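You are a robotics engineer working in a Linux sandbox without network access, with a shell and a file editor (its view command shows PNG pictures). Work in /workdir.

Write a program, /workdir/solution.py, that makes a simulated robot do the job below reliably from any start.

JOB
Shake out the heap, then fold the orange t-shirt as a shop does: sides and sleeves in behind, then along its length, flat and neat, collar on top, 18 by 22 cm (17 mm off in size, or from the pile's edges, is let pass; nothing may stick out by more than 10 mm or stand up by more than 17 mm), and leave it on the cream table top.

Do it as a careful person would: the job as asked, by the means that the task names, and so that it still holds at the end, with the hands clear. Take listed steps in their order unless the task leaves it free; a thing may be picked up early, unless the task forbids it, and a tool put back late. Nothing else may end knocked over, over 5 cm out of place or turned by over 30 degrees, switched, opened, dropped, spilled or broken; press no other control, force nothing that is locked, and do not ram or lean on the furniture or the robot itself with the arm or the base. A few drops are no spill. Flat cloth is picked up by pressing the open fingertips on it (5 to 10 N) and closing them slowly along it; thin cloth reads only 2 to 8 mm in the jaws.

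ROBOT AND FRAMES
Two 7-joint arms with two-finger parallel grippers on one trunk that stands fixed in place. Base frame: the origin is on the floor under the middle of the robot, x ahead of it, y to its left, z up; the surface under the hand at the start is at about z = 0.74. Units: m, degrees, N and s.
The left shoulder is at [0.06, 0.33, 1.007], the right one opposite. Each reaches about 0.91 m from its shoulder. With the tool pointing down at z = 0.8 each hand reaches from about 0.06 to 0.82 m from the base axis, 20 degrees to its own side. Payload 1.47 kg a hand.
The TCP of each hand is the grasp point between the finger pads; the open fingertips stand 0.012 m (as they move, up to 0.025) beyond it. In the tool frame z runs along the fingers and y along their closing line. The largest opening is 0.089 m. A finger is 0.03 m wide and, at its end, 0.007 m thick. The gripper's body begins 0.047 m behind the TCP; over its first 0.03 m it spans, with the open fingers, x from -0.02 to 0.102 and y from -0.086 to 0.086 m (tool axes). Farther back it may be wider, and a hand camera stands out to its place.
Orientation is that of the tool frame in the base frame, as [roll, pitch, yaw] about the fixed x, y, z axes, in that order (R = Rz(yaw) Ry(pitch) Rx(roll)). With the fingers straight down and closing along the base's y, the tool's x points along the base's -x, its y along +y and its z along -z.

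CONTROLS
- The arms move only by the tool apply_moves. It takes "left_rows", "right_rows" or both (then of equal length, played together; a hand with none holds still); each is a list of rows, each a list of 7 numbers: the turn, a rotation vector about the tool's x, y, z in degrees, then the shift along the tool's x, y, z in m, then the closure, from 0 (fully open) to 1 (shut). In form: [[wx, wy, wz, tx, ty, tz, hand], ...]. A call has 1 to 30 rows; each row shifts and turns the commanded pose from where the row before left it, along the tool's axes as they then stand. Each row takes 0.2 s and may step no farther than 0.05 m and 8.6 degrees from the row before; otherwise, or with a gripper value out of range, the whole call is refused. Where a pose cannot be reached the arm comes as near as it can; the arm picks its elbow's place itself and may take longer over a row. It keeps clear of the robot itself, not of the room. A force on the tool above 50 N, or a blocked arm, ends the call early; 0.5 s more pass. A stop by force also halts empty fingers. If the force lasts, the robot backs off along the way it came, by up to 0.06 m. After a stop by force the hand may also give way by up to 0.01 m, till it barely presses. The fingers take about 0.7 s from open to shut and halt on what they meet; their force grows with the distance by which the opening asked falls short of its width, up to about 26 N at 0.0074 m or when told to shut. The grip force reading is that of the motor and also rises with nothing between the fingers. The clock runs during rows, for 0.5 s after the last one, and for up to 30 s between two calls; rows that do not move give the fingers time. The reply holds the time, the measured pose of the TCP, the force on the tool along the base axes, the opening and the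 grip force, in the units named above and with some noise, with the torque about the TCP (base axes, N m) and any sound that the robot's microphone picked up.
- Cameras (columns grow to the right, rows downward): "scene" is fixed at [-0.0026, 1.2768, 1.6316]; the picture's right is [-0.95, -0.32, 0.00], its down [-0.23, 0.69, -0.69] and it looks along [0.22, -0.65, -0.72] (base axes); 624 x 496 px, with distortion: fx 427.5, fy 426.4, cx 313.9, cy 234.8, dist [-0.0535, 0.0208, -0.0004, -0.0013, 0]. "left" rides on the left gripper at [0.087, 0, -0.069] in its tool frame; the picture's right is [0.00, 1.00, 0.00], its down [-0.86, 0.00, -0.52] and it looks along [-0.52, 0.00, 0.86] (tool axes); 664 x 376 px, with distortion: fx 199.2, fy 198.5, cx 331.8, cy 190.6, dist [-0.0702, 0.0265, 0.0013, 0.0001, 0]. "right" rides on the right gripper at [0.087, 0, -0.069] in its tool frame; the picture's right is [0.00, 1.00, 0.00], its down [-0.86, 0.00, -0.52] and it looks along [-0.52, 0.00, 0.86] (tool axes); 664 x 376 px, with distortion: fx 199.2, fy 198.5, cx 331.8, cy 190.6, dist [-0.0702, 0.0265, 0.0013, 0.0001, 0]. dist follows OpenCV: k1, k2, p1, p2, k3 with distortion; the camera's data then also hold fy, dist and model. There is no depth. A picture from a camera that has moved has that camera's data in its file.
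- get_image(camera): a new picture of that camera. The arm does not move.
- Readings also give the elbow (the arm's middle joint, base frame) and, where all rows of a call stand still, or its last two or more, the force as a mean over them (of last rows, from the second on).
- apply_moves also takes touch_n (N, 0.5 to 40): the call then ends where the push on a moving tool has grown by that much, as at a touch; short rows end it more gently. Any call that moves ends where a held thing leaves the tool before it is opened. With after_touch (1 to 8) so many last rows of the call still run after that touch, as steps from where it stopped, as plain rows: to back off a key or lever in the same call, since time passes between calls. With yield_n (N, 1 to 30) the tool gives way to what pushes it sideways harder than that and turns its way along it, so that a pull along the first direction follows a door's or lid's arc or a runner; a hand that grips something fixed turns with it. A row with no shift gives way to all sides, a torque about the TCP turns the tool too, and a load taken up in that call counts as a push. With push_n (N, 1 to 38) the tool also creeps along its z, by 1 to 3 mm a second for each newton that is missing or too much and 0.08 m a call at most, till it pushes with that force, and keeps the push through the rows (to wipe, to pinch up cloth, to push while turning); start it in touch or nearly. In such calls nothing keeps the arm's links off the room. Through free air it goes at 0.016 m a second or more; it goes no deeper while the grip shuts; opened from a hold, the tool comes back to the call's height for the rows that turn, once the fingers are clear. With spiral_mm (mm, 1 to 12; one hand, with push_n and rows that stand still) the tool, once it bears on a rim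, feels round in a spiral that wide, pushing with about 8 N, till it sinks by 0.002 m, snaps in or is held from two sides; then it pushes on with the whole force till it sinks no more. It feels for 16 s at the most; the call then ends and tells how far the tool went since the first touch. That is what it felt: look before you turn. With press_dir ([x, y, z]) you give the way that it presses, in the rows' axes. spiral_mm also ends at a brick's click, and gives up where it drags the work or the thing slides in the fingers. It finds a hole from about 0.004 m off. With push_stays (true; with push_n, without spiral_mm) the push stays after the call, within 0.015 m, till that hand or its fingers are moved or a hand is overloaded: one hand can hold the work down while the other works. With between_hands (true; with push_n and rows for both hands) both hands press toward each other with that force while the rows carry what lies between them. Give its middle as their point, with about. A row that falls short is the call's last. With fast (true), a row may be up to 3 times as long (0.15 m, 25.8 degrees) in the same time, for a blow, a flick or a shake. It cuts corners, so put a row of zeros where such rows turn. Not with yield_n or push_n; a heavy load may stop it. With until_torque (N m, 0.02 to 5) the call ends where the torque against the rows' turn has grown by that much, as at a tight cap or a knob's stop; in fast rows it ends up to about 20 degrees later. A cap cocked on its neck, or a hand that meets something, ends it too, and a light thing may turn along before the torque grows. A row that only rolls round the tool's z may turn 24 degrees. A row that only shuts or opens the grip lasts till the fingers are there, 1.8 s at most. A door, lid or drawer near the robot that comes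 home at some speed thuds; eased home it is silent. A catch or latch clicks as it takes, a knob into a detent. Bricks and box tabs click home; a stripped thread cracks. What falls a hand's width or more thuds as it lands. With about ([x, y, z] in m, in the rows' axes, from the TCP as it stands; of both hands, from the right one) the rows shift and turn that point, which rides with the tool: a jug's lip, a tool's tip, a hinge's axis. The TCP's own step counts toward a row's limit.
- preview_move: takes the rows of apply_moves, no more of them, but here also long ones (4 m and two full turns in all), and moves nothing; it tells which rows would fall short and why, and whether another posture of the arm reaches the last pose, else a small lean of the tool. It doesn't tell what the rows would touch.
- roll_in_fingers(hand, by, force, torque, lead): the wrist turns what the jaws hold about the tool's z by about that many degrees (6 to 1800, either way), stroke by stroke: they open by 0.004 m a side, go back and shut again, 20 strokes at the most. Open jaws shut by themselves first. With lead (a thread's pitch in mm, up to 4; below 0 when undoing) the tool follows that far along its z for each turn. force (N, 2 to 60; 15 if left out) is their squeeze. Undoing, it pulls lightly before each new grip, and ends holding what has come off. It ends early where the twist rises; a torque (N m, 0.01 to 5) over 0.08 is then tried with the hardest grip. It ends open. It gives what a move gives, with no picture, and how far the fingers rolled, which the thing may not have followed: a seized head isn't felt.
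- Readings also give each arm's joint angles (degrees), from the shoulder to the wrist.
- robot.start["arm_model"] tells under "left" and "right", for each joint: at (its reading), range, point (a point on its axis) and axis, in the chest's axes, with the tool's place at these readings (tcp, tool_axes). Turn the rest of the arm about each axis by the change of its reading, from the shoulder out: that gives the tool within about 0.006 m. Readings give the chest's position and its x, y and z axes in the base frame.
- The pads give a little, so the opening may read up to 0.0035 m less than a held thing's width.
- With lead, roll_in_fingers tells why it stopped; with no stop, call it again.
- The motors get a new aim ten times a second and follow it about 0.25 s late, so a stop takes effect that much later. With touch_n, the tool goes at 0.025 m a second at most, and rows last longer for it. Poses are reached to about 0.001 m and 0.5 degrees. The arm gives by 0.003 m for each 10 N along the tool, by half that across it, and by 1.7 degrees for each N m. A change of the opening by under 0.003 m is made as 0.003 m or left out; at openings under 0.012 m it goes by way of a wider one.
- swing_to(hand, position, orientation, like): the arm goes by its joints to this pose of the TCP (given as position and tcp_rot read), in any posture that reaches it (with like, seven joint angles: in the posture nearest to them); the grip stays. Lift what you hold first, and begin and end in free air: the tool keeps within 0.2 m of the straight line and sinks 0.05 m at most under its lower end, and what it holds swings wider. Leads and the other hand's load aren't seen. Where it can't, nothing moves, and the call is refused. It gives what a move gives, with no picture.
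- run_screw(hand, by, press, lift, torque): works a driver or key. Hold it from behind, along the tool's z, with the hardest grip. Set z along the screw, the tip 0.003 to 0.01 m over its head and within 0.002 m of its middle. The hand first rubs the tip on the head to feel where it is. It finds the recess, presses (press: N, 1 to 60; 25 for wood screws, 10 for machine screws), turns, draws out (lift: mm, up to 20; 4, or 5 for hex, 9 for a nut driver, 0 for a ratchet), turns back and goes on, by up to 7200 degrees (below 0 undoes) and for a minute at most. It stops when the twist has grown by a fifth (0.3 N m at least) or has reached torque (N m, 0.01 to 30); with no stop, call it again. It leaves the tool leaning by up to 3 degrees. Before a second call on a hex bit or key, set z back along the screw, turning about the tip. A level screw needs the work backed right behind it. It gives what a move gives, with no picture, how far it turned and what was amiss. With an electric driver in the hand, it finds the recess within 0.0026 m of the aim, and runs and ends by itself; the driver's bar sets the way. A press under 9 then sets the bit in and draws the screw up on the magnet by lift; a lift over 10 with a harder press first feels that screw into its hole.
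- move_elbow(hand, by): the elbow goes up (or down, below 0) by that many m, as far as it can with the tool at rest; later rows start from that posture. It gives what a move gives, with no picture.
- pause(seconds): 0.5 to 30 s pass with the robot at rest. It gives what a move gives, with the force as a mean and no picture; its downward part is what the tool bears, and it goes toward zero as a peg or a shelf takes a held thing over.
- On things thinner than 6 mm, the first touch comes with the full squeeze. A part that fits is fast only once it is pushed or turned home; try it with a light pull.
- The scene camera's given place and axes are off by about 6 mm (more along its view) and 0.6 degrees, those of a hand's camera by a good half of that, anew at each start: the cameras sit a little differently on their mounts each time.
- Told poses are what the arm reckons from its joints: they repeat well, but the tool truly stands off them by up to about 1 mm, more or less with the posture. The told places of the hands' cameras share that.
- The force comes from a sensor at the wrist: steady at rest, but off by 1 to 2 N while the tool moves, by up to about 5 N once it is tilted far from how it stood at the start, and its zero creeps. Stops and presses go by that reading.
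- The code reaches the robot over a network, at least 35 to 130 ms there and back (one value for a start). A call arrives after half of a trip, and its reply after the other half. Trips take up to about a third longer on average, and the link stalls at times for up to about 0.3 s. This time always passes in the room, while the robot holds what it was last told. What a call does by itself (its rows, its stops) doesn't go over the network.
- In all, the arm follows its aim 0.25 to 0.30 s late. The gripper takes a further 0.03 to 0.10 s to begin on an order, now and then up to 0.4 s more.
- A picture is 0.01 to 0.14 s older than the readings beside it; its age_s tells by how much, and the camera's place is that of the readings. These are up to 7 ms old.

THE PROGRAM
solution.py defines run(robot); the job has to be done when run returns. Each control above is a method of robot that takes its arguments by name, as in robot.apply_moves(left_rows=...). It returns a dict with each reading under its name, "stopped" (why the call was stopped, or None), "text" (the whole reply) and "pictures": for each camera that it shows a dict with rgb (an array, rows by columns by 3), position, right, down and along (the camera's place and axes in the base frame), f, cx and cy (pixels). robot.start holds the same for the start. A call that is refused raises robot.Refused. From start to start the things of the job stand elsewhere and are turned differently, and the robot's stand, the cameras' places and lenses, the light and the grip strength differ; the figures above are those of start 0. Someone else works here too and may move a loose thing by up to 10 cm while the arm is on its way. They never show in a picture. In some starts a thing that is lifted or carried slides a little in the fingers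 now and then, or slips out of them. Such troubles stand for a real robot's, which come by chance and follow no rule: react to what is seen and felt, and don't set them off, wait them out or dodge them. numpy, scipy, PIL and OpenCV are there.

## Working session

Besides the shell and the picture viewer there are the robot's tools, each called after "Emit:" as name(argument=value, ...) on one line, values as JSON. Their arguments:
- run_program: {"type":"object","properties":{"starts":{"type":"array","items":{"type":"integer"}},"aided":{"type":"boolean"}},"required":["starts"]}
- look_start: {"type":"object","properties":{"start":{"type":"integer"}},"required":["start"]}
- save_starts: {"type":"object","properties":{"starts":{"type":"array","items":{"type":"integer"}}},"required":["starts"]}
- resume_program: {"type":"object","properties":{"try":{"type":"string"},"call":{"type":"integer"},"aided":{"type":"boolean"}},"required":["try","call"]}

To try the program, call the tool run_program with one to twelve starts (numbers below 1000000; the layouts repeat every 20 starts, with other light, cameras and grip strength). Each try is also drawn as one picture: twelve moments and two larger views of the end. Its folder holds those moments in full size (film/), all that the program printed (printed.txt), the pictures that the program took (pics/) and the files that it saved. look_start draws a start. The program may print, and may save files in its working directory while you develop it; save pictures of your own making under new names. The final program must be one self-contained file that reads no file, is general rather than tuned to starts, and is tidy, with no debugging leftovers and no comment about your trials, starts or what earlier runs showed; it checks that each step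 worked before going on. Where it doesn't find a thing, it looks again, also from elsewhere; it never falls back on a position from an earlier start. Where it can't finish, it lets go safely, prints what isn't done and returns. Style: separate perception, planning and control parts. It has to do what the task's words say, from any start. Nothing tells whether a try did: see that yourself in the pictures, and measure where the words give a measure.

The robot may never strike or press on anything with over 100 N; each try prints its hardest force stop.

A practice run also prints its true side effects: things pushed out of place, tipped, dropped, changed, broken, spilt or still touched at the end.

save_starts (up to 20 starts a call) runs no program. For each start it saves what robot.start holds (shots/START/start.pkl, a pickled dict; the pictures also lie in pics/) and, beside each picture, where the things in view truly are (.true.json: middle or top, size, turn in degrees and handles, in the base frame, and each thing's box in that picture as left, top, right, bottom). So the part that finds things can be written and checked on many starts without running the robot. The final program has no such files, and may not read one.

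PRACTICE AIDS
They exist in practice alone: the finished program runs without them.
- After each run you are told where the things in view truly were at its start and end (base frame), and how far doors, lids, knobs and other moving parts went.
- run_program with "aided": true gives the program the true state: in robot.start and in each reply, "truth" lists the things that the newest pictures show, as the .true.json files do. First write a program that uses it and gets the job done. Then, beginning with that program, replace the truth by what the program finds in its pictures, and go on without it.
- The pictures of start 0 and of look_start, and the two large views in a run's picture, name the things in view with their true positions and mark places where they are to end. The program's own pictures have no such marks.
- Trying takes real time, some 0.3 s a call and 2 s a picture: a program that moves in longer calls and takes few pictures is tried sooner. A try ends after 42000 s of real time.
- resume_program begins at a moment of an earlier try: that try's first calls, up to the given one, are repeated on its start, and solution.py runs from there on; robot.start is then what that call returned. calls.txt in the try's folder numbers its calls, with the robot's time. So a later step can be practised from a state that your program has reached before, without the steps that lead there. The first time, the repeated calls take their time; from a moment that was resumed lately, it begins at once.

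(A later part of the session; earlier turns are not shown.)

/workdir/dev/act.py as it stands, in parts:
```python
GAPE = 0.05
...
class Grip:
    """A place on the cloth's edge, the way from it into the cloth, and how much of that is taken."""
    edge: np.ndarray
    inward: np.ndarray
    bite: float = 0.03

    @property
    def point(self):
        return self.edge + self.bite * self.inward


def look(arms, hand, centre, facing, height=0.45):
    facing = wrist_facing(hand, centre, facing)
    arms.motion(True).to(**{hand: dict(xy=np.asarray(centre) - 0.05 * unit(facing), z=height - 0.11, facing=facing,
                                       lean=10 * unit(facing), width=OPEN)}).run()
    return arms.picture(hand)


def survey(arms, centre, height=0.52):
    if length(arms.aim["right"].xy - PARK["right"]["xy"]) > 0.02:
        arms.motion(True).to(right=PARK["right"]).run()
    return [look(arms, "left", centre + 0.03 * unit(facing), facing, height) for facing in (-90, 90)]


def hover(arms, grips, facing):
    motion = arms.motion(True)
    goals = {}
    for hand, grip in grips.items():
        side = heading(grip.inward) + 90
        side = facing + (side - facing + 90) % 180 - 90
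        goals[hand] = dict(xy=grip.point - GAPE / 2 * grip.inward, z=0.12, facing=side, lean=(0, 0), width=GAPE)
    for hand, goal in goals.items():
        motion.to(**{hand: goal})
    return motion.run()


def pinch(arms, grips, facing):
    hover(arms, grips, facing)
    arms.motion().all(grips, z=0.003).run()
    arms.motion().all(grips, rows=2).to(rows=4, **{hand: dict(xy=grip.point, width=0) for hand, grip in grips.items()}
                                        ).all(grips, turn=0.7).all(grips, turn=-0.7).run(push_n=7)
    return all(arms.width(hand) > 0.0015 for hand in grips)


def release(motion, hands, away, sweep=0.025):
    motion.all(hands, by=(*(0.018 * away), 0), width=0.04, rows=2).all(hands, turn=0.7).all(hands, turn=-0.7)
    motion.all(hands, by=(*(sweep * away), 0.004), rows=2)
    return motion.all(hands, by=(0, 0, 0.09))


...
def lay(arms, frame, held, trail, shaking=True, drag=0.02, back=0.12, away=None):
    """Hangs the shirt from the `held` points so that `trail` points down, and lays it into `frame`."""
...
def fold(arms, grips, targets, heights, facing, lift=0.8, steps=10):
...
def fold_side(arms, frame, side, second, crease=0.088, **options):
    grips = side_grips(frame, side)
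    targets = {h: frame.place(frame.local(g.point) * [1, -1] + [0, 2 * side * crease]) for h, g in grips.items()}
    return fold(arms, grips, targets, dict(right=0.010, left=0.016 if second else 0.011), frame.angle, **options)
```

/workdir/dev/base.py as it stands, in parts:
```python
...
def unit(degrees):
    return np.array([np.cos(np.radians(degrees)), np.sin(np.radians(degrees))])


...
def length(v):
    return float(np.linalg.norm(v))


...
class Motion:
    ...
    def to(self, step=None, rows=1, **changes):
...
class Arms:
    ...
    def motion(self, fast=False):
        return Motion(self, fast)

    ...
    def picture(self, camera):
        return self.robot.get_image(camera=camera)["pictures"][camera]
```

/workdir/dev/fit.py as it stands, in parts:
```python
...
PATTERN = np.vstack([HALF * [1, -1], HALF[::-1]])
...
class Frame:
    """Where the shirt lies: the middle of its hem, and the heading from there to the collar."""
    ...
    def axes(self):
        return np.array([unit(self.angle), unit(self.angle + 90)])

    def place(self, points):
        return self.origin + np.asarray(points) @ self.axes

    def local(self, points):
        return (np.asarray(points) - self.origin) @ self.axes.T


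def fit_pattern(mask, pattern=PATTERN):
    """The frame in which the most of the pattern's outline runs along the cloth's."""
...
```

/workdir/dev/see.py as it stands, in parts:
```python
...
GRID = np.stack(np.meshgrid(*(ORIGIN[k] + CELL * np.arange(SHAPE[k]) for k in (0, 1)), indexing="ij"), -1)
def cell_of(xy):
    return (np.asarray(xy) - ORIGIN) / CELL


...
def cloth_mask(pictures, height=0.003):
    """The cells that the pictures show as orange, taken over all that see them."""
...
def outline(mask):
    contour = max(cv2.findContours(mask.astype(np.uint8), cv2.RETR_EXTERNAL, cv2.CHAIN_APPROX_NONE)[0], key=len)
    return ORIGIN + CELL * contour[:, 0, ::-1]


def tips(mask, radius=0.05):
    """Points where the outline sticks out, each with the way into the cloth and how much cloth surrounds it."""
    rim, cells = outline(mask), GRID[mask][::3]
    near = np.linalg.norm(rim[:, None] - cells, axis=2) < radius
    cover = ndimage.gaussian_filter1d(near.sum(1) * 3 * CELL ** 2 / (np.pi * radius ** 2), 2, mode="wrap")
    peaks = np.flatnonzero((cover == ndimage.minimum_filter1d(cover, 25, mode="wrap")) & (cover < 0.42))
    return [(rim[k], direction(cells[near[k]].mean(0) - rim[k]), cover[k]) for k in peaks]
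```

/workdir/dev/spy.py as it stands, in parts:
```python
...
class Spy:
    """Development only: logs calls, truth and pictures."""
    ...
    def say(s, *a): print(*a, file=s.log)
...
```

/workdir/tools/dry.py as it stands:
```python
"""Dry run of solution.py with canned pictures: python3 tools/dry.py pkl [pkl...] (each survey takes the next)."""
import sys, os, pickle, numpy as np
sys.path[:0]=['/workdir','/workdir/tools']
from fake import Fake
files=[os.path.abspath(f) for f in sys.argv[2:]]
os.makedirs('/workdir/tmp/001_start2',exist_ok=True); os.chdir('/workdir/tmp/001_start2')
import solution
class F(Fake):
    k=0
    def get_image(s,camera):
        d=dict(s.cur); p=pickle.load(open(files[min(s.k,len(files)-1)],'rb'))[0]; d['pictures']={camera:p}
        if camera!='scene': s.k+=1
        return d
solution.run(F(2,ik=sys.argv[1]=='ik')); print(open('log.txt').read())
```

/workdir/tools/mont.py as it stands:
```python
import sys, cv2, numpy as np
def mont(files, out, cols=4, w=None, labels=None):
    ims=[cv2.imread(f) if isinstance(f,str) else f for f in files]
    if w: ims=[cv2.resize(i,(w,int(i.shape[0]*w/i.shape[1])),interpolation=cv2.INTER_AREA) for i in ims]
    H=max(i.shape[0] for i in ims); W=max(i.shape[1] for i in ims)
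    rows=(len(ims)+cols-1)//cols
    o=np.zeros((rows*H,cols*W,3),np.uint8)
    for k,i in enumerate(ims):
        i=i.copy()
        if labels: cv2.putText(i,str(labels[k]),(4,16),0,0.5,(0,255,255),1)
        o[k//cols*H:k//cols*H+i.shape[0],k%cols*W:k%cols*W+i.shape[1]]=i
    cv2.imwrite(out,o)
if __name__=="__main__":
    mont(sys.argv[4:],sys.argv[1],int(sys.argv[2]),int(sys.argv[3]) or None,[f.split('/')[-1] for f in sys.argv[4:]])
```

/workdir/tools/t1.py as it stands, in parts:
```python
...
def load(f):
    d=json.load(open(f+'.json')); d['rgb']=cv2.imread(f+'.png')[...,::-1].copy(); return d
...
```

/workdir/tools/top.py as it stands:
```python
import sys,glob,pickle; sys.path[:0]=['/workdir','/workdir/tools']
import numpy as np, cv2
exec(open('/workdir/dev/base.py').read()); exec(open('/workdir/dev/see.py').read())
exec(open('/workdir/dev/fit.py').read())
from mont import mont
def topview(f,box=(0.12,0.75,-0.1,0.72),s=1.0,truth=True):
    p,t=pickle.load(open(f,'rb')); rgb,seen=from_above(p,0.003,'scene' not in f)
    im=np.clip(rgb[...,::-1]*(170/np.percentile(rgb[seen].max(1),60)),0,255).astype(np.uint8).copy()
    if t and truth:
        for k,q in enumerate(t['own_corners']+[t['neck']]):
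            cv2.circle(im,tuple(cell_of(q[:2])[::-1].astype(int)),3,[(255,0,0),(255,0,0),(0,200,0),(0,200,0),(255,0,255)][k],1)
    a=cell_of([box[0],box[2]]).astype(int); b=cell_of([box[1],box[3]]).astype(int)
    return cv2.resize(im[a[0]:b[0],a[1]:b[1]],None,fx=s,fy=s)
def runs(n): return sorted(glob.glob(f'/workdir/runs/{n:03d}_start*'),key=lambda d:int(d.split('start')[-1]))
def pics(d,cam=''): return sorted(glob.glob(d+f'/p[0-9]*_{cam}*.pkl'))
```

Emit:
resume_program(try="006_start2", call=30, aided=true)

```text
start 2: the program ran to its end; ended at 81 s after 17 calls; force stops 0; side effects: none; picture: runs/010_start2/film.png
truly, at the start (base frame, m): cream table top top [0.597, 0.378, 0.74], turned 90.0 degrees; orange t-shirt middle [0.584, 0.379, 0.772], its own corners (two of the hem, then the upper outer ends) [[0.663, 0.384, 0.741], [0.591, 0.375, 0.741], [0.534, 0.477, 0.741], [0.639, 0.302, 0.741]], the middle of its top edge [0.5, 0.401, 0.745], 20% lying open; shallow tiffin tin middle [0.487, -0.322, 0.763], turned 90.0 degrees; shallow tiffin tin middle [0.632, -0.322, 0.763], turned 90.0 degrees; laundry tub middle [0.77, 0.052, 0.775], turned -69.0 degrees
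truly, at the end (base frame, m): cream table top top [0.597, 0.378, 0.74], turned 90.0 degrees; orange t-shirt middle [0.432, 0.319, 0.745], its own corners (two of the hem, then the upper outer ends) [[0.258, 0.138, 0.749], [0.481, 0.07, 0.742], [0.641, 0.359, 0.748], [0.472, 0.425, 0.745]], the middle of its top edge [0.451, 0.509, 0.742], 75% lying open; shallow tiffin tin middle [0.487, -0.322, 0.763], turned 90.0 degrees; shallow tiffin tin middle [0.487, -0.462, 0.763], turned 90.0 degrees
```

Emit:
resume_program(try="006_start2", call=30, aided=true)

```text
start 2: the program ran to its end; ended at 83 s after 17 calls; force stops 0; side effects: none; picture: runs/011_start2/film.png
truly, at the start (base frame, m): cream table top top [0.597, 0.378, 0.74], turned 90.0 degrees; orange t-shirt middle [0.584, 0.379, 0.772], its own corners (two of the hem, then the upper outer ends) [[0.663, 0.384, 0.741], [0.591, 0.375, 0.741], [0.534, 0.477, 0.741], [0.639, 0.302, 0.741]], the middle of its top edge [0.5, 0.401, 0.745], 20% lying open; shallow tiffin tin middle [0.487, -0.322, 0.763], turned 90.0 degrees; shallow tiffin tin middle [0.632, -0.322, 0.763], turned 90.0 degrees; laundry tub middle [0.77, 0.052, 0.775], turned -69.0 degrees
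truly, at the end (base frame, m): cream table top top [0.597, 0.378, 0.74], turned 90.0 degrees; orange t-shirt middle [0.425, 0.28, 0.747], its own corners (two of the hem, then the upper outer ends) [[0.237, 0.152, 0.771], [0.428, 0.125, 0.741], [0.613, 0.298, 0.744], [0.26, 0.475, 0.748]], the middle of its top edge [0.49, 0.37, 0.742], 76% lying open; shallow tiffin tin middle [0.487, -0.322, 0.763], turned 90.0 degrees; shallow tiffin tin middle [0.487, -0.462, 0.763], turned 90.0 degrees
```

```bash
cd /workdir; for n in 009 010 011; do grep -v "pic left" runs/${n}_start2/log.txt | cut -c1-200 | sed -n '1p;6,11p;$p'; done; cat > tmp/v.py <<'E'
exec(open('/workdir/tools/top.py').read())
ims=[];lab=[]
for d in runs(9)+runs(10)+runs(11):
    ims.append(topview(pics(d,'left')[-1],s=1.3)); lab.append(d[-10:])
for d in runs(9)+runs(10)+runs(11):
    ims.append(cv2.resize(pickle.load(open(pics(d,'scene')[1],'rb'))[0]['rgb'][...,::-1],(533,410))); lab.append(d[-10:])
mont(ims,'tmp/m.png',3,None,lab)
E
python3 tmp/v.py
```

```text
{'gamma': 15, 'shoulder': 0} 1798535848.0323052
5 apply 8r 46/2.2 t60.7 l[0.509, 0.168, 0.767] F[0.6, -1.6, 6.8] w2.0 r[0.218, 0.059, 0.768] F[-1.5, 0.1, 6.8] w2.6 
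6 apply 13r 67/3.2 t63.9 l[0.54, 0.296, 1.241] F[0.0, 0.0, -1.3] w2.0 r[0.411, 0.066, 1.086] F[-0.1, -0.1, -0.2] w2.6 
7 pic scene [[0.427, 0.057, 1.069], [0.363, 0.113, 0.804], [0.559, 0.317, 0.747], [0.539, 0.305, 1.217]] [0.522, 0.306, 0.965] 1.228 0.15
8 apply 8r 47/2.8 t66.7 l[0.534, 0.296, 1.241] F[-0.2, -0.5, -0.9] w2.0 r[0.41, 0.065, 1.086] F[-0.3, -0.4, -0.1] w2.6 
9 apply 4r 26/1.4 t68.1 l[0.655, 0.226, 1.233] F[-0.6, -0.5, -0.1] w2.0 r[0.532, -0.003, 1.074] F[-0.2, -0.3, 0.5] w2.6 
10 pic scene [[0.549, -0.011, 1.057], [0.528, 0.006, 0.78], [0.681, 0.256, 0.745], [0.662, 0.233, 1.208]] [0.634, 0.225, 0.957] 1.221 0.14
fit Frame(origin=array([0.52275731, 0.16560343]), angle=142.21136929616986) 0.27
{'gamma': 15, 'shoulder': 1} 1798536239.8238347
5 apply 8r 44/2.2 t61.3 l[0.487, 0.283, 0.767] F[0.8, -0.5, 6.3] w2.3 r[0.217, 0.059, 0.768] F[-1.0, -1.9, 8.5] w3.3 
6 apply 11r 59/2.9 t64.2 l[0.58, 0.361, 1.155] F[-0.5, 0.0, -0.8] w2.3 r[0.411, 0.067, 1.086] F[-0.5, -0.2, 0.0] w2.6 
7 pic scene [[0.421, 0.047, 1.067], [0.375, 0.132, 0.805], [0.536, 0.393, 0.792], [0.623, 0.333, 1.041]] [0.554, 0.428, 1.047] 1.142 0.24
8 apply 8r 44/2.9 t67.1 l[0.576, 0.361, 1.155] F[-0.2, -0.2, -0.6] w2.3 r[0.411, 0.066, 1.087] F[-0.1, 0.1, -0.3] w2.6 
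9 apply 4r 27/1.7 t68.8 l[0.696, 0.292, 1.145] F[-0.3, -0.3, -0.7] w2.3 r[0.531, -0.002, 1.074] F[-0.2, 0.0, -0.2] w2.6 
10 pic scene [[0.541, -0.022, 1.053], [0.494, 0.058, 0.784], [0.654, 0.346, 0.774], [0.751, 0.262, 1.038]] [0.693, 0.352, 1.031] 1.134 0.29
fit Frame(origin=array([0.36761857, 0.10183433]), angle=79.11903762958876) 0.33
{'gamma': 3, 'shoulder': 0} 1798536594.7623913
5 apply 8r 42/2.3 t60.9 l[0.509, 0.167, 0.767] F[0.9, -1.6, 6.2] w2.0 r[0.217, 0.059, 0.768] F[-1.3, -0.6, 7.8] w3.3 
6 apply 13r 58/3.2 t64.1 l[0.581, 0.353, 1.258] F[-0.2, -0.7, -0.9] w2.0 r[0.494, 0.076, 1.161] F[0.0, -0.4, -0.3] w3.3 
7 pic scene [[0.514, 0.069, 1.143], [0.438, 0.066, 0.882], [0.593, 0.316, 0.757], [0.583, 0.363, 1.233]] [0.567, 0.378, 0.982] 1.245 0.14
8 apply 8r 49/2.9 t67.0 l[0.574, 0.354, 1.256] F[-0.4, -0.6, -0.9] w2.0 r[0.491, 0.074, 1.159] F[0.2, -0.3, -0.3] w3.3 
9 apply 4r 26/1.8 t68.8 l[0.707, 0.309, 1.246] F[-0.6, -0.4, -0.5] w2.0 r[0.622, 0.028, 1.147] F[0.0, -0.4, 0.0] w3.3 
10 pic scene [[0.645, 0.023, 1.132], [0.547, 0.071, 0.865], [0.745, 0.27, 0.751], [0.717, 0.319, 1.223]] [0.694, 0.306, 0.97] 1.236 0.16
fit Frame(origin=array([0.34658339, 0.09350775]), angle=65.8518834782843) 0.29
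```

View /workdir/tmp/m.png

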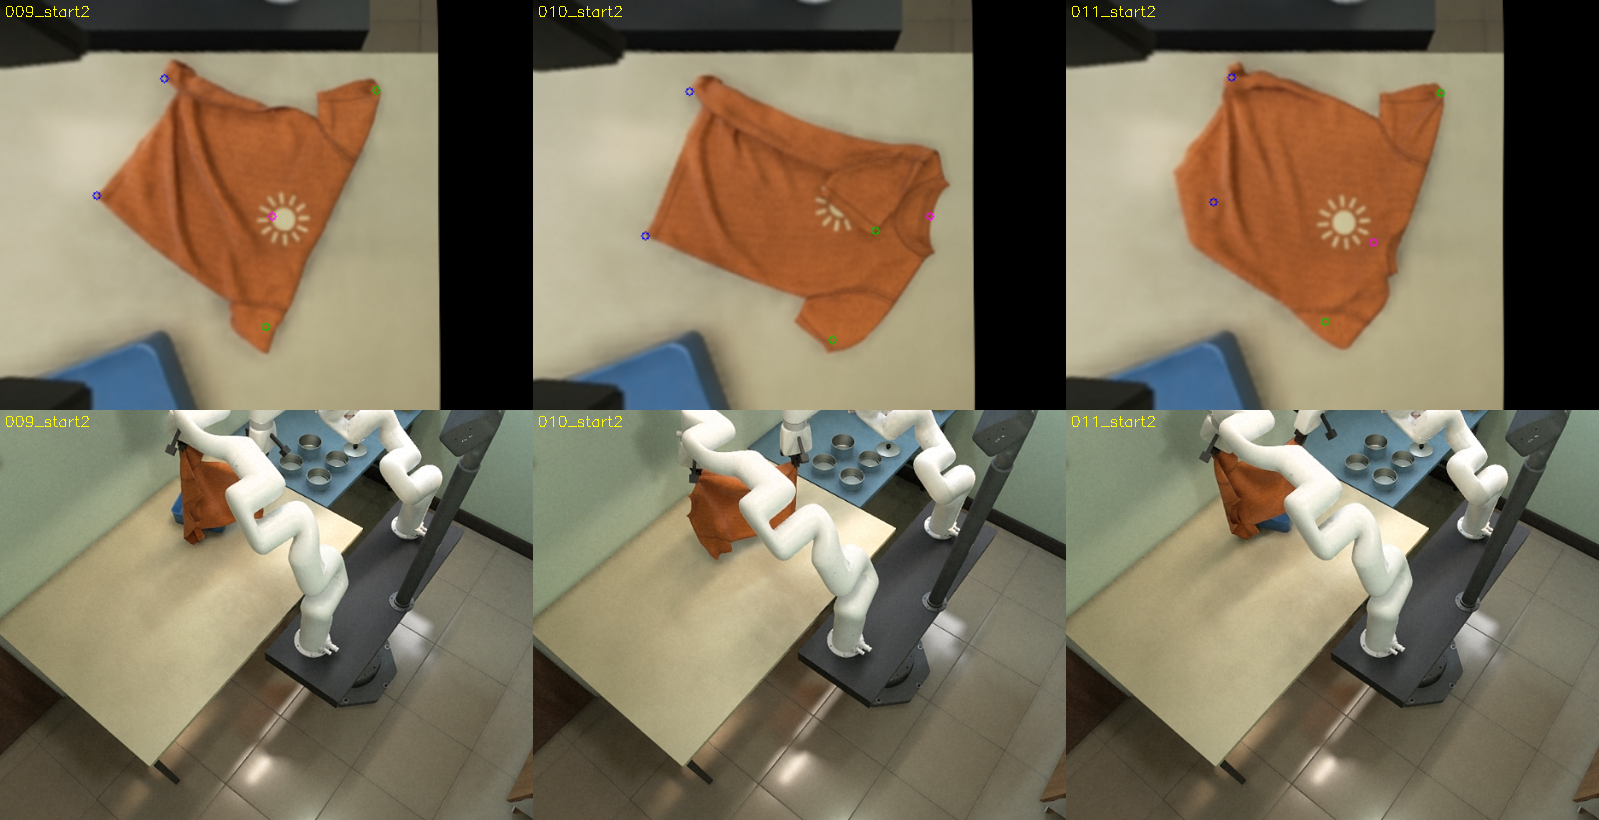

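```bash
cd /workdir; python3 - <<'E'
s=open('dev/act.py').read()
s=s.replace("def pinch(arms, grips, facing):","def pinch(arms, grips, facing, force=7):").replace("run(push_n=7)","run(push_n=force)")
s=s.replace('''    bite: float = 0.03
''','''    bite: float = 0.03
    lead: float = 0.025
''').replace("xy=grip.point - GAPE / 2 * grip.inward","xy=grip.point - grip.lead * grip.inward")
open('dev/act.py','w').write(s)
E
cat > dev/exp5.py <<'E'


def seen(a, spy, centre=(0.46, 0.29)):
    pics = survey(a, np.array(centre)); a.picture('scene')
    mask = cloth_mask(pics); frame, score = fit_pattern(mask)
    spy.say('fit', frame, round(score, 2))
    return mask, frame, score

def body(spy, P):
    a = Arms(spy)
    goal = Frame(np.array([0.385, 0.10]), 75.0)
    if P['kind'] == 'top':
        g = Grip(np.array([0.472, 0.437]), unit(170), 0.028)
        pinch(a, dict(left=g), 80, P['force'])
        a.motion().to(left=dict(by=(*(0.03*g.inward), 0.06))).run(); a.picture('scene')
        a.motion().to(left=dict(by=(*(0.07*g.inward), 0.03))).to(left=dict(by=(*(0.11*g.inward), -0.08))).run()
        release(a.motion(), ['left'], g.inward).run()
        look(a, 'left', (0.45, 0.3), 90, 0.52)
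        return
    mask = cloth_mask([look(a, 'left', (0.46, 0.32), 90, 0.52)])
    near = lambda p: min(tips(mask), key=lambda t: length(t[0]-p))[0]
    hem, neck = near((0.48, 0.07)), np.array([0.466, 0.532])
    frame = Frame(np.zeros(2), 69.0); frame = Frame(hem-frame.place([0, -0.156]), 69.0); spy.say(frame, frame.place(PATTERN).round(3))
    v = frame.axes[1]
    if P['kind'] == 'side':
        grips = dict(right=Grip(hem+0.014*frame.axes[0], v), left=Grip(near((0.65, 0.355)), v, 0.025))
        held = dict(right=np.array([0.014, 0.126]), left=np.array([0.315, 0.21]))
        trail = unit(-90+10); away = goal.axes[1]
    else:
        rim = outline(mask); loc = frame.local(rim); k = np.argmax(np.where(abs(loc[:, 1]+0.085) < 0.004, loc[:, 0], -1)); u = loc[k, 0]-0.016
        grips = dict(right=Grip(frame.place([0.014, -0.088]), v, 0, 0), left=Grip(frame.place([u, -0.085]), v, 0, 0))
        held = dict(right=np.array([0.014, 0.066]), left=np.array([u, 0.066]))
        trail = unit(-90); goal = Frame(np.array([0.34, 0.06]), 80.0); away = goal.axes[1]
    spy.say(grips)
    pinch(a, grips, frame.angle)
    lay(a, goal, held, trail, away=away, shaking=False)
    seen(a, spy)

def run(robot):
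    no = int(os.getcwd().split('/')[-1][:3])
    spy = Spy(robot, 75*60); P = [dict(kind='top', force=7), dict(kind='top', force=2.5), dict(kind='side'), dict(kind='line')][no % 4]; spy.say(P, time.time())
    try: body(spy, P)
    except TimeoutError: spy.say('timeout')
E
tools/build.sh dev/base.py dev/see.py dev/fit.py dev/act.py dev/spy.py dev/exp5.py
sed -i "s#'/workdir/tmp/001_start2'#D#g; s#^files=#D='/workdir/tmp/%03d_start2'%int(os.environ.get('NO',1))\nfiles=#" tools/dry.py
for n in 14 15; do NO=$n python3 tools/dry.py no runs/010_start2/p016_left.pkl | cut -c1-330 | grep -v pic | head -24; done; tail -4 runs/010_start2/calls.txt; ls runs/010_start2/*.pkl
cat > tmp/v.py <<'E'
exec(open('/workdir/tools/top.py').read())
box=(0.12,0.75,-0.1,0.72)
im=topview('runs/010_start2/p016_left.pkl',s=2)
m=cloth_mask([pickle.load(open('runs/010_start2/p016_left.pkl','rb'))[0]])
hem=min(tips(m), key=lambda t: length(t[0]-(0.48,0.07)))[0]
fr=Frame(np.zeros(2), 69.0); fr = Frame(hem-fr.place([0, -0.156]), 69.0)
for f,c in ((fr,(255,255,0)),(fit_pattern(m)[0],(0,255,255))):
    q=2*(cell_of(f.place(PATTERN))-cell_of([box[0],box[2]]))[:,::-1]; cv2.polylines(im,[q.astype(np.int32)],True,c,1)
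cv2.imwrite('tmp/m.png',im)
E
python3 tmp/v.py
```

```text
built
{'kind': 'side'} 1798536995.5995593
1 apply 5r 0/1.6 t1.6 l[0.46, 0.266, 1.174] F[0.0, 0.0, 0.0] w89.0  
Frame(origin=array([0.33036145, 0.1299054 ]), angle=69.0) [[0.476 0.074]
 [0.568 0.312]
 [0.608 0.277]
 [0.678 0.339]
 [0.596 0.443]
 [0.535 0.512]
 [0.506 0.509]
 [0.454 0.529]
 [0.434 0.551]
 [0.342 0.541]
 [0.212 0.518]
 [0.223 0.425]
 [0.275 0.424]
 [0.185 0.186]]
{'right': Grip(edge=array([0.48101715, 0.08707013]), inward=array([-0.93358043,  0.35836795]), bite=0.03, lead=0.025), 'left': Grip(edge=array([0.656, 0.356]), inward=array([-0.93358043,  0.35836795]), bite=0.025, lead=0.025)}
3 apply 9r 0/2.4 t4.0 l[0.656, 0.356, 0.884] F[0.0, 0.0, 0.0] w50.0 r[0.476, 0.089, 0.884] F[0.0, 0.0, 0.0] w50.0  
4 apply 3r 0/1.2 t5.2 l[0.656, 0.356, 0.767] F[0.0, 0.0, 0.0] w50.0 r[0.476, 0.089, 0.767] F[0.0, 0.0, 0.0] w50.0  
5 apply 8r 0/2.2 t7.4 l[0.633, 0.365, 0.767] F[0.0, 0.0, 0.0] w4.0 r[0.453, 0.098, 0.767] F[0.0, 0.0, 0.0] w4.0  
6 apply 12r 0/3.0 t10.4 l[0.591, 0.429, 1.248] F[0.0, 0.0, 0.0] w4.0 r[0.561, 0.112, 1.215] F[0.0, 0.0, 0.0] w4.0  
8 apply 4r 0/1.4 t11.8 l[0.724, 0.416, 1.23] F[0.0, 0.0, 0.0] w4.0 r[0.695, 0.097, 1.196] F[0.0, 0.0, 0.0] w4.0  
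10 apply 25r 0/5.6 t17.4 l[0.222, 0.47, 0.866] F[0.0, 0.0, 0.0] w40.0 r[0.225, 0.157, 0.866] F[0.0, 0.0, 0.0] w40.0  
11 apply 4r 0/1.4 t18.8 r[0.3, -0.25, 1.064] F[0.0, 0.0, 0.0] w89.0  
{'kind': 'line'} 1798536997.9634929
1 apply 5r 0/1.6 t1.6 l[0.46, 0.266, 1.174] F[0.0, 0.0, 0.0] w89.0  
Frame(origin=array([0.33036145, 0.1299054 ]), angle=69.0) [[0.476 0.074]
 [0.568 0.312]
 [0.608 0.277]
 [0.678 0.339]
 [0.596 0.443]
 [0.535 0.512]
 [0.506 0.509]
 [0.454 0.529]
 [0.434 0.551]
 [0.342 0.541]
 [0.212 0.518]
 [0.223 0.425]
 [0.275 0.424]
 [0.185 0.186]]
{'right': Grip(edge=array([0.41753368, 0.11143915]), inward=array([-0.93358043,  0.35836795]), bite=0, lead=0), 'left': Grip(edge=array([0.5479808 , 0.45963678]), inward=array([-0.93358043,  0.35836795]), bite=0, lead=0)}
3 apply 9r 0/2.4 t4.0 l[0.548, 0.46, 0.884] F[0.0, 0.0, 0.0] w50.0 r[0.418, 0.111, 0.884] F[0.0, 0.0, 0.0] w50.0  
4 apply 3r 0/1.2 t5.2 l[0.548, 0.46, 0.767] F[0.0, 0.0, 0.0] w50.0 r[0.418, 0.111, 0.767] F[0.0, 0.0, 0.0] w50.0  
5 apply 8r 0/2.2 t7.4 l[0.548, 0.46, 0.767] F[0.0, 0.0, 0.0] w4.0 r[0.418, 0.111, 0.767] F[0.0, 0.0, 0.0] w4.0  
6 apply 9r 0/2.4 t9.8 l[0.535, 0.417, 1.11] F[0.0, 0.0, 0.0] w4.0 r[0.47, 0.051, 1.11] F[0.0, 0.0, 0.0] w4.0  
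8 apply 4r 0/1.4 t11.2 l[0.672, 0.393, 1.095] F[0.0, 0.0, 0.0] w4.0 r[0.605, 0.025, 1.095] F[0.0, 0.0, 0.0] w4.0  
10 apply 21r 0/4.8 t16.0 l[0.3, 0.459, 0.866] F[0.0, 0.0, 0.0] w40.0 r[0.235, 0.093, 0.866] F[0.0, 0.0, 0.0] w40.0  
11 apply 4r 0/1.4 t17.4 r[0.3, -0.25, 1.064] F[0.0, 0.0, 0.0] w89.0  
44 78.7 s get_image
45 81.2 s apply_moves
46 81.2 s get_image
47 81.3 s get_image
runs/010_start2/p002_left.pkl
runs/010_start2/p007_scene.pkl
runs/010_start2/p010_scene.pkl
runs/010_start2/p014_left.pkl
runs/010_start2/p016_left.pkl
runs/010_start2/p017_scene.pkl
```

View /workdir/tmp/m.png

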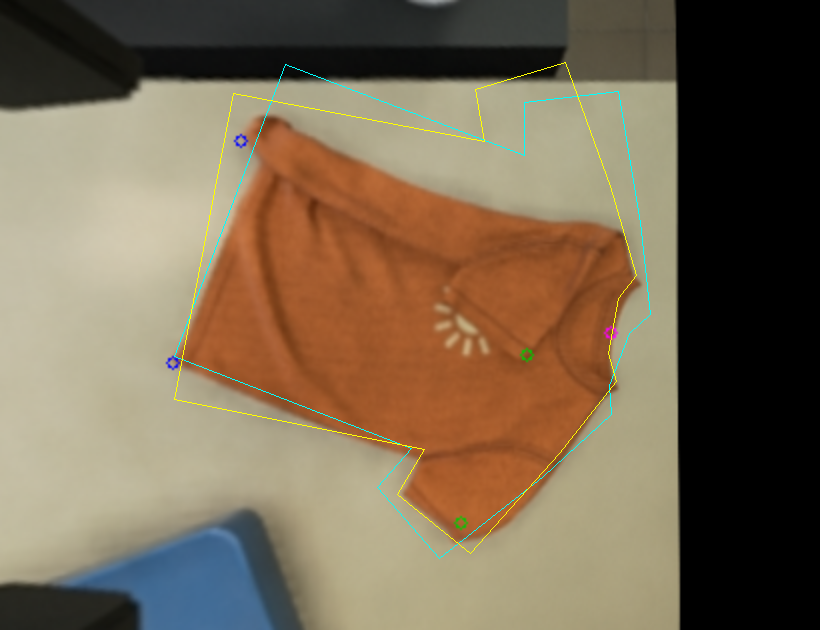

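Emit:
resume_program(try="010_start2", call=47, aided=true)

```text
start 2: the program ran to its end; ended at 93 s after 9 calls; force stops 0; side effects: none; picture: runs/012_start2/film.png
truly, at the start (base frame, m): cream table top top [0.597, 0.378, 0.74], turned 90.0 degrees; orange t-shirt middle [0.584, 0.379, 0.772], its own corners (two of the hem, then the upper outer ends) [[0.663, 0.384, 0.741], [0.591, 0.375, 0.741], [0.534, 0.477, 0.741], [0.639, 0.302, 0.741]], the middle of its top edge [0.5, 0.401, 0.745], 20% lying open; shallow tiffin tin middle [0.487, -0.322, 0.763], turned 90.0 degrees; shallow tiffin tin middle [0.632, -0.322, 0.763], turned 90.0 degrees; laundry tub middle [0.77, 0.052, 0.775], turned -69.0 degrees
truly, at the end (base frame, m): cream table top top [0.597, 0.378, 0.74], turned 90.0 degrees; orange t-shirt middle [0.289, 0.381, 0.751], its own corners (two of the hem, then the upper outer ends) [[0.275, 0.146, 0.752], [0.473, 0.24, 0.743], [0.373, 0.506, 0.747], [0.181, 0.462, 0.724]], the middle of its top edge [0.203, 0.539, 0.742], 49% lying open; shallow tiffin tin middle [0.487, -0.322, 0.763], turned 90.0 degrees; shallow tiffin tin middle [0.487, -0.462, 0.763], turned 90.0 degrees
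```

Emit:
resume_program(try="010_start2", call=47, aided=true)

```text
start 2: the program ran to its end; ended at 93 s after 9 calls; force stops 0; side effects: none; picture: runs/013_start2/film.png
truly, at the start (base frame, m): cream table top top [0.597, 0.378, 0.74], turned 90.0 degrees; orange t-shirt middle [0.584, 0.379, 0.772], its own corners (two of the hem, then the upper outer ends) [[0.663, 0.384, 0.741], [0.591, 0.375, 0.741], [0.534, 0.477, 0.741], [0.639, 0.302, 0.741]], the middle of its top edge [0.5, 0.401, 0.745], 20% lying open; shallow tiffin tin middle [0.487, -0.322, 0.763], turned 90.0 degrees; shallow tiffin tin middle [0.632, -0.322, 0.763], turned 90.0 degrees; laundry tub middle [0.77, 0.052, 0.775], turned -69.0 degrees
truly, at the end (base frame, m): cream table top top [0.597, 0.378, 0.74], turned 90.0 degrees; orange t-shirt middle [0.307, 0.379, 0.75], its own corners (two of the hem, then the upper outer ends) [[0.273, 0.147, 0.754], [0.493, 0.235, 0.744], [0.407, 0.503, 0.748], [0.188, 0.449, 0.75]], the middle of its top edge [0.216, 0.539, 0.742], 53% lying open; shallow tiffin tin middle [0.487, -0.322, 0.763], turned 90.0 degrees; shallow tiffin tin middle [0.487, -0.462, 0.763], turned 90.0 degrees
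```

Emit:
resume_program(try="010_start2", call=47, aided=true)

```text
start 2: the program ran to its end; ended at 108 s after 16 calls; force stops 0; side effects: none; picture: runs/014_start2/film.png
truly, at the start (base frame, m): cream table top top [0.597, 0.378, 0.74], turned 90.0 degrees; orange t-shirt middle [0.584, 0.379, 0.772], its own corners (two of the hem, then the upper outer ends) [[0.663, 0.384, 0.741], [0.591, 0.375, 0.741], [0.534, 0.477, 0.741], [0.639, 0.302, 0.741]], the middle of its top edge [0.5, 0.401, 0.745], 20% lying open; shallow tiffin tin middle [0.487, -0.322, 0.763], turned 90.0 degrees; shallow tiffin tin middle [0.632, -0.322, 0.763], turned 90.0 degrees; laundry tub middle [0.77, 0.052, 0.775], turned -69.0 degrees
truly, at the end (base frame, m): cream table top top [0.597, 0.378, 0.74], turned 90.0 degrees; orange t-shirt middle [0.441, 0.296, 0.744], its own corners (two of the hem, then the upper outer ends) [[0.511, 0.033, 0.742], [0.24, 0.134, 0.763], [0.251, 0.46, 0.747], [0.701, 0.318, 0.744]], the middle of its top edge [0.504, 0.478, 0.742], 97% lying open; shallow tiffin tin middle [0.487, -0.322, 0.763], turned 90.0 degrees; shallow tiffin tin middle [0.487, -0.462, 0.763], turned 90.0 degrees
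```

Emit:
resume_program(try="010_start2", call=47, aided=true)

```text
start 2: the program ran to its end; ended at 112 s after 16 calls; force stops 0; side effects: none; picture: runs/015_start2/film.png
truly, at the start (base frame, m): cream table top top [0.597, 0.378, 0.74], turned 90.0 degrees; orange t-shirt middle [0.584, 0.379, 0.772], its own corners (two of the hem, then the upper outer ends) [[0.663, 0.384, 0.741], [0.591, 0.375, 0.741], [0.534, 0.477, 0.741], [0.639, 0.302, 0.741]], the middle of its top edge [0.5, 0.401, 0.745], 20% lying open; shallow tiffin tin middle [0.487, -0.322, 0.763], turned 90.0 degrees; shallow tiffin tin middle [0.632, -0.322, 0.763], turned 90.0 degrees; laundry tub middle [0.77, 0.052, 0.775], turned -69.0 degrees
truly, at the end (base frame, m): cream table top top [0.597, 0.378, 0.74], turned 90.0 degrees; orange t-shirt middle [0.414, 0.264, 0.745], its own corners (two of the hem, then the upper outer ends) [[0.475, 0.014, 0.742], [0.333, 0.059, 0.757], [0.444, 0.394, 0.752], [0.627, 0.312, 0.741]], the middle of its top edge [0.424, 0.456, 0.742], 73% lying open; shallow tiffin tin middle [0.487, -0.322, 0.763], turned 90.0 degrees; shallow tiffin tin middle [0.487, -0.462, 0.763], turned 90.0 degrees
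```

```bash
cd /workdir; for n in 012 013 014 015; do grep -E "kind|^[3-8] " runs/${n}_start2/log.txt | cut -c1-200 | head -6; done; cat > tmp/v.py <<'E'
exec(open('/workdir/tools/top.py').read())
ims=[];lab=[]
R=runs(12)+runs(13)+runs(14)+runs(15)
for d in R:
    ims.append(topview(pics(d,'left')[-1],(0.15,0.75,-0.02,0.6),s=1.55)); lab.append(d[-10:])
for d in R:
    ims.append(cv2.resize(pickle.load(open(pics(d,'scene')[0],'rb'))[0]['rgb'][40:280,100:340,::-1],(480,465))); lab.append(d[-10:])
mont(ims,'tmp/m.png',4,None,lab)
E
python3 tmp/v.py
```

```text
{'kind': 'top', 'force': 7} 1798537669.6091702
3 apply 8r 46/2.2 t86.3 l[0.447, 0.442, 0.769] F[1.4, 0.1, 7.2] w5.3 
4 apply 2r 23/1.1 t87.4 l[0.413, 0.447, 0.822] F[-0.2, 0.0, -0.5] w5.3 
5 pic scene [[0.263, 0.133, 0.75], [0.496, 0.102, 0.742], [0.567, 0.423, 0.747], [0.414, 0.445, 0.818]] [0.393, 0.507, 0.786] 0.831 0.6
6 apply 6r 35/1.9 t89.3 l[0.236, 0.479, 0.774] F[1.6, -0.9, 4.8] w5.6 
7 apply 8r 40/2.3 t91.6 l[0.193, 0.485, 0.864] F[0.1, 0.0, -0.4] w39.6 
{'kind': 'top', 'force': 2.5} 1798537892.3571339
3 apply 8r 44/2.4 t86.2 l[0.444, 0.442, 0.769] F[0.9, -0.5, 2.3] w5.0 
4 apply 2r 18/1.0 t87.2 l[0.415, 0.447, 0.826] F[0.2, 0.0, -0.5] w5.0 
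5 pic scene [[0.264, 0.134, 0.751], [0.495, 0.098, 0.742], [0.59, 0.423, 0.752], [0.413, 0.434, 0.815]] [0.41, 0.513, 0.788] 0.83 0.63
6 apply 6r 30/1.9 t89.1 l[0.238, 0.478, 0.778] F[0.2, 0.2, 0.2] w5.0 
7 apply 8r 34/2.2 t91.3 l[0.195, 0.485, 0.87] F[0.3, 0.1, -0.3] w39.9 
{'kind': 'side'} 1798538081.1410534
3 apply 7r 7/3.0 t85.1 l[0.656, 0.352, 0.886] F[0.2, -0.3, 1.0] w50.2 r[0.477, 0.09, 0.884] F[-0.4, 0.0, 0.3] w50.2 
4 apply 3r 8/1.2 t86.3 l[0.656, 0.356, 0.766] F[-0.4, -0.5, 3.4] w50.8 r[0.476, 0.092, 0.768] F[0.2, 0.0, 0.1] w50.2 
5 apply 8r 38/2.2 t88.5 l[0.633, 0.362, 0.768] F[1.3, -0.8, 5.5] w4.0 r[0.455, 0.1, 0.767] F[1.1, -0.9, 7.0] w3.6 
6 apply 12r 51/3.1 t91.6 l[0.592, 0.429, 1.243] F[-0.3, -0.4, -0.6] w3.6 r[0.559, 0.114, 1.211] F[0.8, -0.8, 0.2] w3.6 
7 pic scene [[0.572, 0.061, 0.921], [0.573, 0.102, 1.187], [0.597, 0.427, 1.222], [0.575, 0.338, 0.768]] [0.59, 0.47, 0.977] 1.242 0.14
{'kind': 'line'} 1798538377.6933584
3 apply 7r 6/2.9 t85.0 l[0.546, 0.46, 0.882] F[0.0, 0.1, -0.7] w50.5 r[0.419, 0.113, 0.884] F[-0.2, -0.5, -0.2] w50.2 
4 apply 3r 9/1.3 t86.3 l[0.549, 0.459, 0.768] F[0.1, -0.2, -0.1] w50.5 r[0.417, 0.114, 0.767] F[0.0, -0.2, 0.4] w50.2 
5 apply 8r 146/7.9 t94.2 l[0.548, 0.461, 0.767] F[0.0, -0.5, 7.1] w4.3 r[0.419, 0.114, 0.767] F[0.1, -1.6, 7.7] w5.3 
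6 apply 9r 46/2.6 t96.8 l[0.535, 0.414, 1.106] F[-0.3, -0.4, -0.6] w4.3 r[0.469, 0.051, 1.106] F[0.0, 0.0, 0.0] w5.0 
7 pic scene [[0.448, 0.021, 0.866], [0.479, 0.033, 1.024], [0.546, 0.369, 0.961], [0.504, 0.344, 0.761]] [0.543, 0.433, 0.992] 1.097 0.17
```

View /workdir/tmp/m.png

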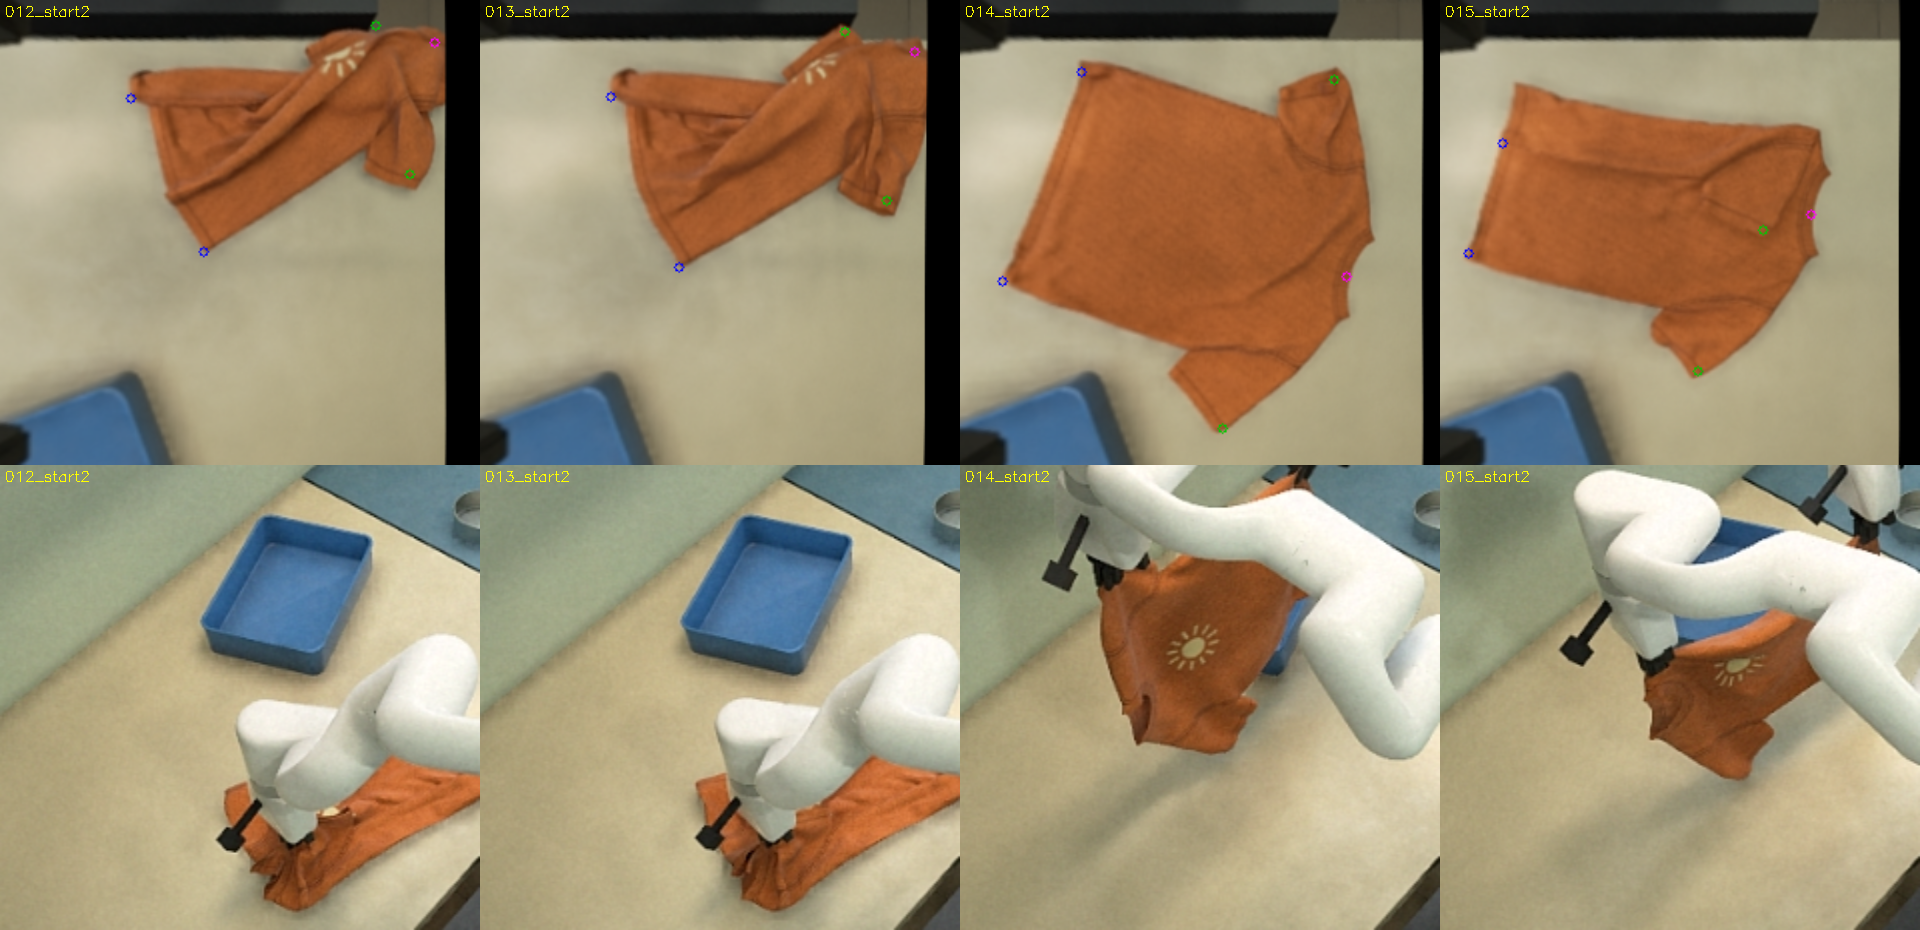

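```bash
cd /workdir; cat > dev/exp5.py <<'E'


def seen(a, spy, centre=(0.46, 0.27), height=0.52):
    pics = survey(a, np.array(centre), height); a.picture('scene')
    mask = cloth_mask(pics); frame, score = fit_pattern(mask)
    spy.say('fit', frame, round(score, 2))
    return mask, frame, score

def body(spy, P):
    a = Arms(spy)
    mask, frame, score = seen(a, spy)
    fold_side(a, frame, 1, False)
    mask, f2, score = seen(a, spy)
    fold_side(a, f2 if length(f2.origin-frame.origin) < 0.03 else frame, -1, True)
    mask, f2, score = seen(a, spy)
    loc = frame.local(GRID[mask]); mid = np.median(loc[:, 1]); spy.say('strip', loc.min(0), loc.max(0), mid)
    col = loc[abs(loc[:, 1]-mid) < 0.01, 0]
    g = Grip(frame.place([col.max(), mid]), -frame.axes[0], 0.03)
    fold(a, dict(left=g), dict(left=frame.place([col.min()+0.04, mid])), dict(left=0.018), frame.angle-90, lift=0.55, steps=14)
    seen(a, spy, frame.place([0.11, 0]), 0.35)

def run(robot):
    no = int(os.getcwd().split('/')[-1][:3])
    spy = Spy(robot, 75*60); P = {}; spy.say(P, time.time())
    try: body(spy, P)
    except TimeoutError: spy.say('timeout')
E
tools/build.sh dev/base.py dev/see.py dev/fit.py dev/act.py dev/spy.py dev/exp5.py; ls runs/014_start2/*.pkl; tail -1 runs/014_start2/calls.txt; python3 tools/dry.py no runs/014_start2/p015_left.pkl | cut -c1-200 | grep -v pic
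```

```text
built
runs/014_start2/p002_left.pkl
runs/014_start2/p007_scene.pkl
runs/014_start2/p009_scene.pkl
runs/014_start2/p013_left.pkl
runs/014_start2/p015_left.pkl
runs/014_start2/p016_scene.pkl
63 108.0 s get_image
{} 1798538829.3835573
1 apply 2r 0/1.0 t1.0 r[0.3, -0.25, 1.064] F[0.0, 0.0, 0.0] w89.0  
2 apply 14r 0/3.4 t4.4 l[0.46, 0.294, 1.174] F[0.0, 0.0, 0.0] w89.0  
4 apply 9r 0/2.4 t6.8 l[0.46, 0.246, 1.174] F[0.0, 0.0, 0.0] w89.0  
fit Frame(origin=array([0.36677622, 0.08948484]), angle=70.72573319728946) 0.8
7 apply 10r 0/2.6 t9.4 l[0.24, 0.468, 0.884] F[0.0, 0.0, 0.0] w50.0 r[0.229, 0.152, 0.884] F[0.0, 0.0, 0.0] w50.0  
8 apply 3r 0/1.2 t10.6 l[0.24, 0.468, 0.767] F[0.0, 0.0, 0.0] w50.0 r[0.229, 0.152, 0.767] F[0.0, 0.0, 0.0] w50.0  
9 apply 8r 0/2.2 t12.8 l[0.263, 0.459, 0.767] F[0.0, 0.0, 0.0] w4.0 r[0.252, 0.144, 0.767] F[0.0, 0.0, 0.0] w4.0  
10 apply 10r 0/2.6 t15.4 l[0.512, 0.372, 0.775] F[0.0, 0.0, 0.0] w4.0 r[0.324, 0.119, 0.774] F[0.0, 0.0, 0.0] w4.0  
12 apply 8r 0/2.2 t17.6 l[0.553, 0.358, 0.869] F[0.0, 0.0, 0.0] w40.0 r[0.365, 0.105, 0.868] F[0.0, 0.0, 0.0] w40.0  
13 apply 4r 0/1.4 t19.0 r[0.3, -0.25, 1.064] F[0.0, 0.0, 0.0] w89.0  
14 apply 8r 0/2.2 t21.2 l[0.46, 0.294, 1.174] F[0.0, 0.0, 0.0] w89.0  
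16 apply 9r 0/2.4 t23.6 l[0.46, 0.246, 1.174] F[0.0, 0.0, 0.0] w89.0  
fit Frame(origin=array([0.36677622, 0.08948484]), angle=70.72573319728946) 0.8
19 apply 8r 0/2.2 t25.8 l[0.702, 0.306, 0.884] F[0.0, 0.0, 0.0] w50.0 r[0.514, 0.053, 0.884] F[0.0, 0.0, 0.0] w50.0  
20 apply 3r 0/1.2 t27.0 l[0.702, 0.306, 0.767] F[0.0, 0.0, 0.0] w50.0 r[0.514, 0.053, 0.767] F[0.0, 0.0, 0.0] w50.0  
21 apply 8r 0/2.2 t29.2 l[0.678, 0.314, 0.767] F[0.0, 0.0, 0.0] w4.0 r[0.49, 0.061, 0.767] F[0.0, 0.0, 0.0] w4.0  
22 apply 10r 0/2.6 t31.8 l[0.429, 0.401, 0.78] F[0.0, 0.0, 0.0] w4.0 r[0.419, 0.086, 0.774] F[0.0, 0.0, 0.0] w4.0  
24 apply 8r 0/2.2 t34.0 l[0.389, 0.416, 0.874] F[0.0, 0.0, 0.0] w40.0 r[0.378, 0.1, 0.868] F[0.0, 0.0, 0.0] w40.0  
25 apply 4r 0/1.4 t35.4 r[0.3, -0.25, 1.064] F[0.0, 0.0, 0.0] w89.0  
26 apply 8r 0/2.2 t37.6 l[0.46, 0.294, 1.174] F[0.0, 0.0, 0.0] w89.0  
28 apply 9r 0/2.4 t40.0 l[0.46, 0.246, 1.174] F[0.0, 0.0, 0.0] w89.0  
fit Frame(origin=array([0.36677622, 0.08948484]), angle=70.72573319728946) 0.8
strip [-0.00651107 -0.24430448] [0.4266515  0.24452193] -0.0019469574898392994
31 apply 6r 0/1.8 t41.8 l[0.504, 0.475, 0.884] F[0.0, 0.0, 0.0] w50.0  
32 apply 3r 0/1.2 t43.0 l[0.504, 0.475, 0.767] F[0.0, 0.0, 0.0] w50.0  
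33 apply 8r 0/2.2 t45.2 l[0.495, 0.451, 0.767] F[0.0, 0.0, 0.0] w4.0  
34 apply 14r 0/3.4 t48.6 l[0.382, 0.128, 0.782] F[0.0, 0.0, 0.0] w4.0  
36 apply 8r 0/2.2 t50.8 l[0.368, 0.087, 0.876] F[0.0, 0.0, 0.0] w40.0  
37 apply 4r 0/1.4 t52.2 l[0.403, 0.218, 1.004] F[0.0, 0.0, 0.0] w89.0  
39 apply 9r 0/2.4 t54.6 l[0.403, 0.169, 1.004] F[0.0, 0.0, 0.0] w89.0  
fit Frame(origin=array([0.36677622, 0.08948484]), angle=70.72573319728946) 0.8
```

Emit:
resume_program(try="014_start2", call=63, aided=true)

```text
start 2: the program ran to its end; ended at 171 s after 40 calls; force stops 0; side effects: none; picture: runs/016_start2/film.png
truly, at the start (base frame, m): cream table top top [0.597, 0.378, 0.74], turned 90.0 degrees; orange t-shirt middle [0.584, 0.379, 0.772], its own corners (two of the hem, then the upper outer ends) [[0.663, 0.384, 0.741], [0.591, 0.375, 0.741], [0.534, 0.477, 0.741], [0.639, 0.302, 0.741]], the middle of its top edge [0.5, 0.401, 0.745], 20% lying open; shallow tiffin tin middle [0.487, -0.322, 0.763], turned 90.0 degrees; shallow tiffin tin middle [0.632, -0.322, 0.763], turned 90.0 degrees; laundry tub middle [0.77, 0.052, 0.775], turned -69.0 degrees
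truly, at the end (base frame, m): cream table top top [0.597, 0.378, 0.74], turned 90.0 degrees; orange t-shirt middle [0.402, 0.201, 0.756], its own corners (two of the hem, then the upper outer ends) [[0.389, 0.069, 0.755], [0.333, 0.095, 0.747], [0.452, 0.199, 0.761], [0.39, 0.278, 0.755]], the middle of its top edge [0.373, 0.11, 0.759], 28% lying open; shallow tiffin tin middle [0.487, -0.322, 0.763], turned 90.0 degrees; shallow tiffin tin middle [0.487, -0.462, 0.763], turned 90.0 degrees
```

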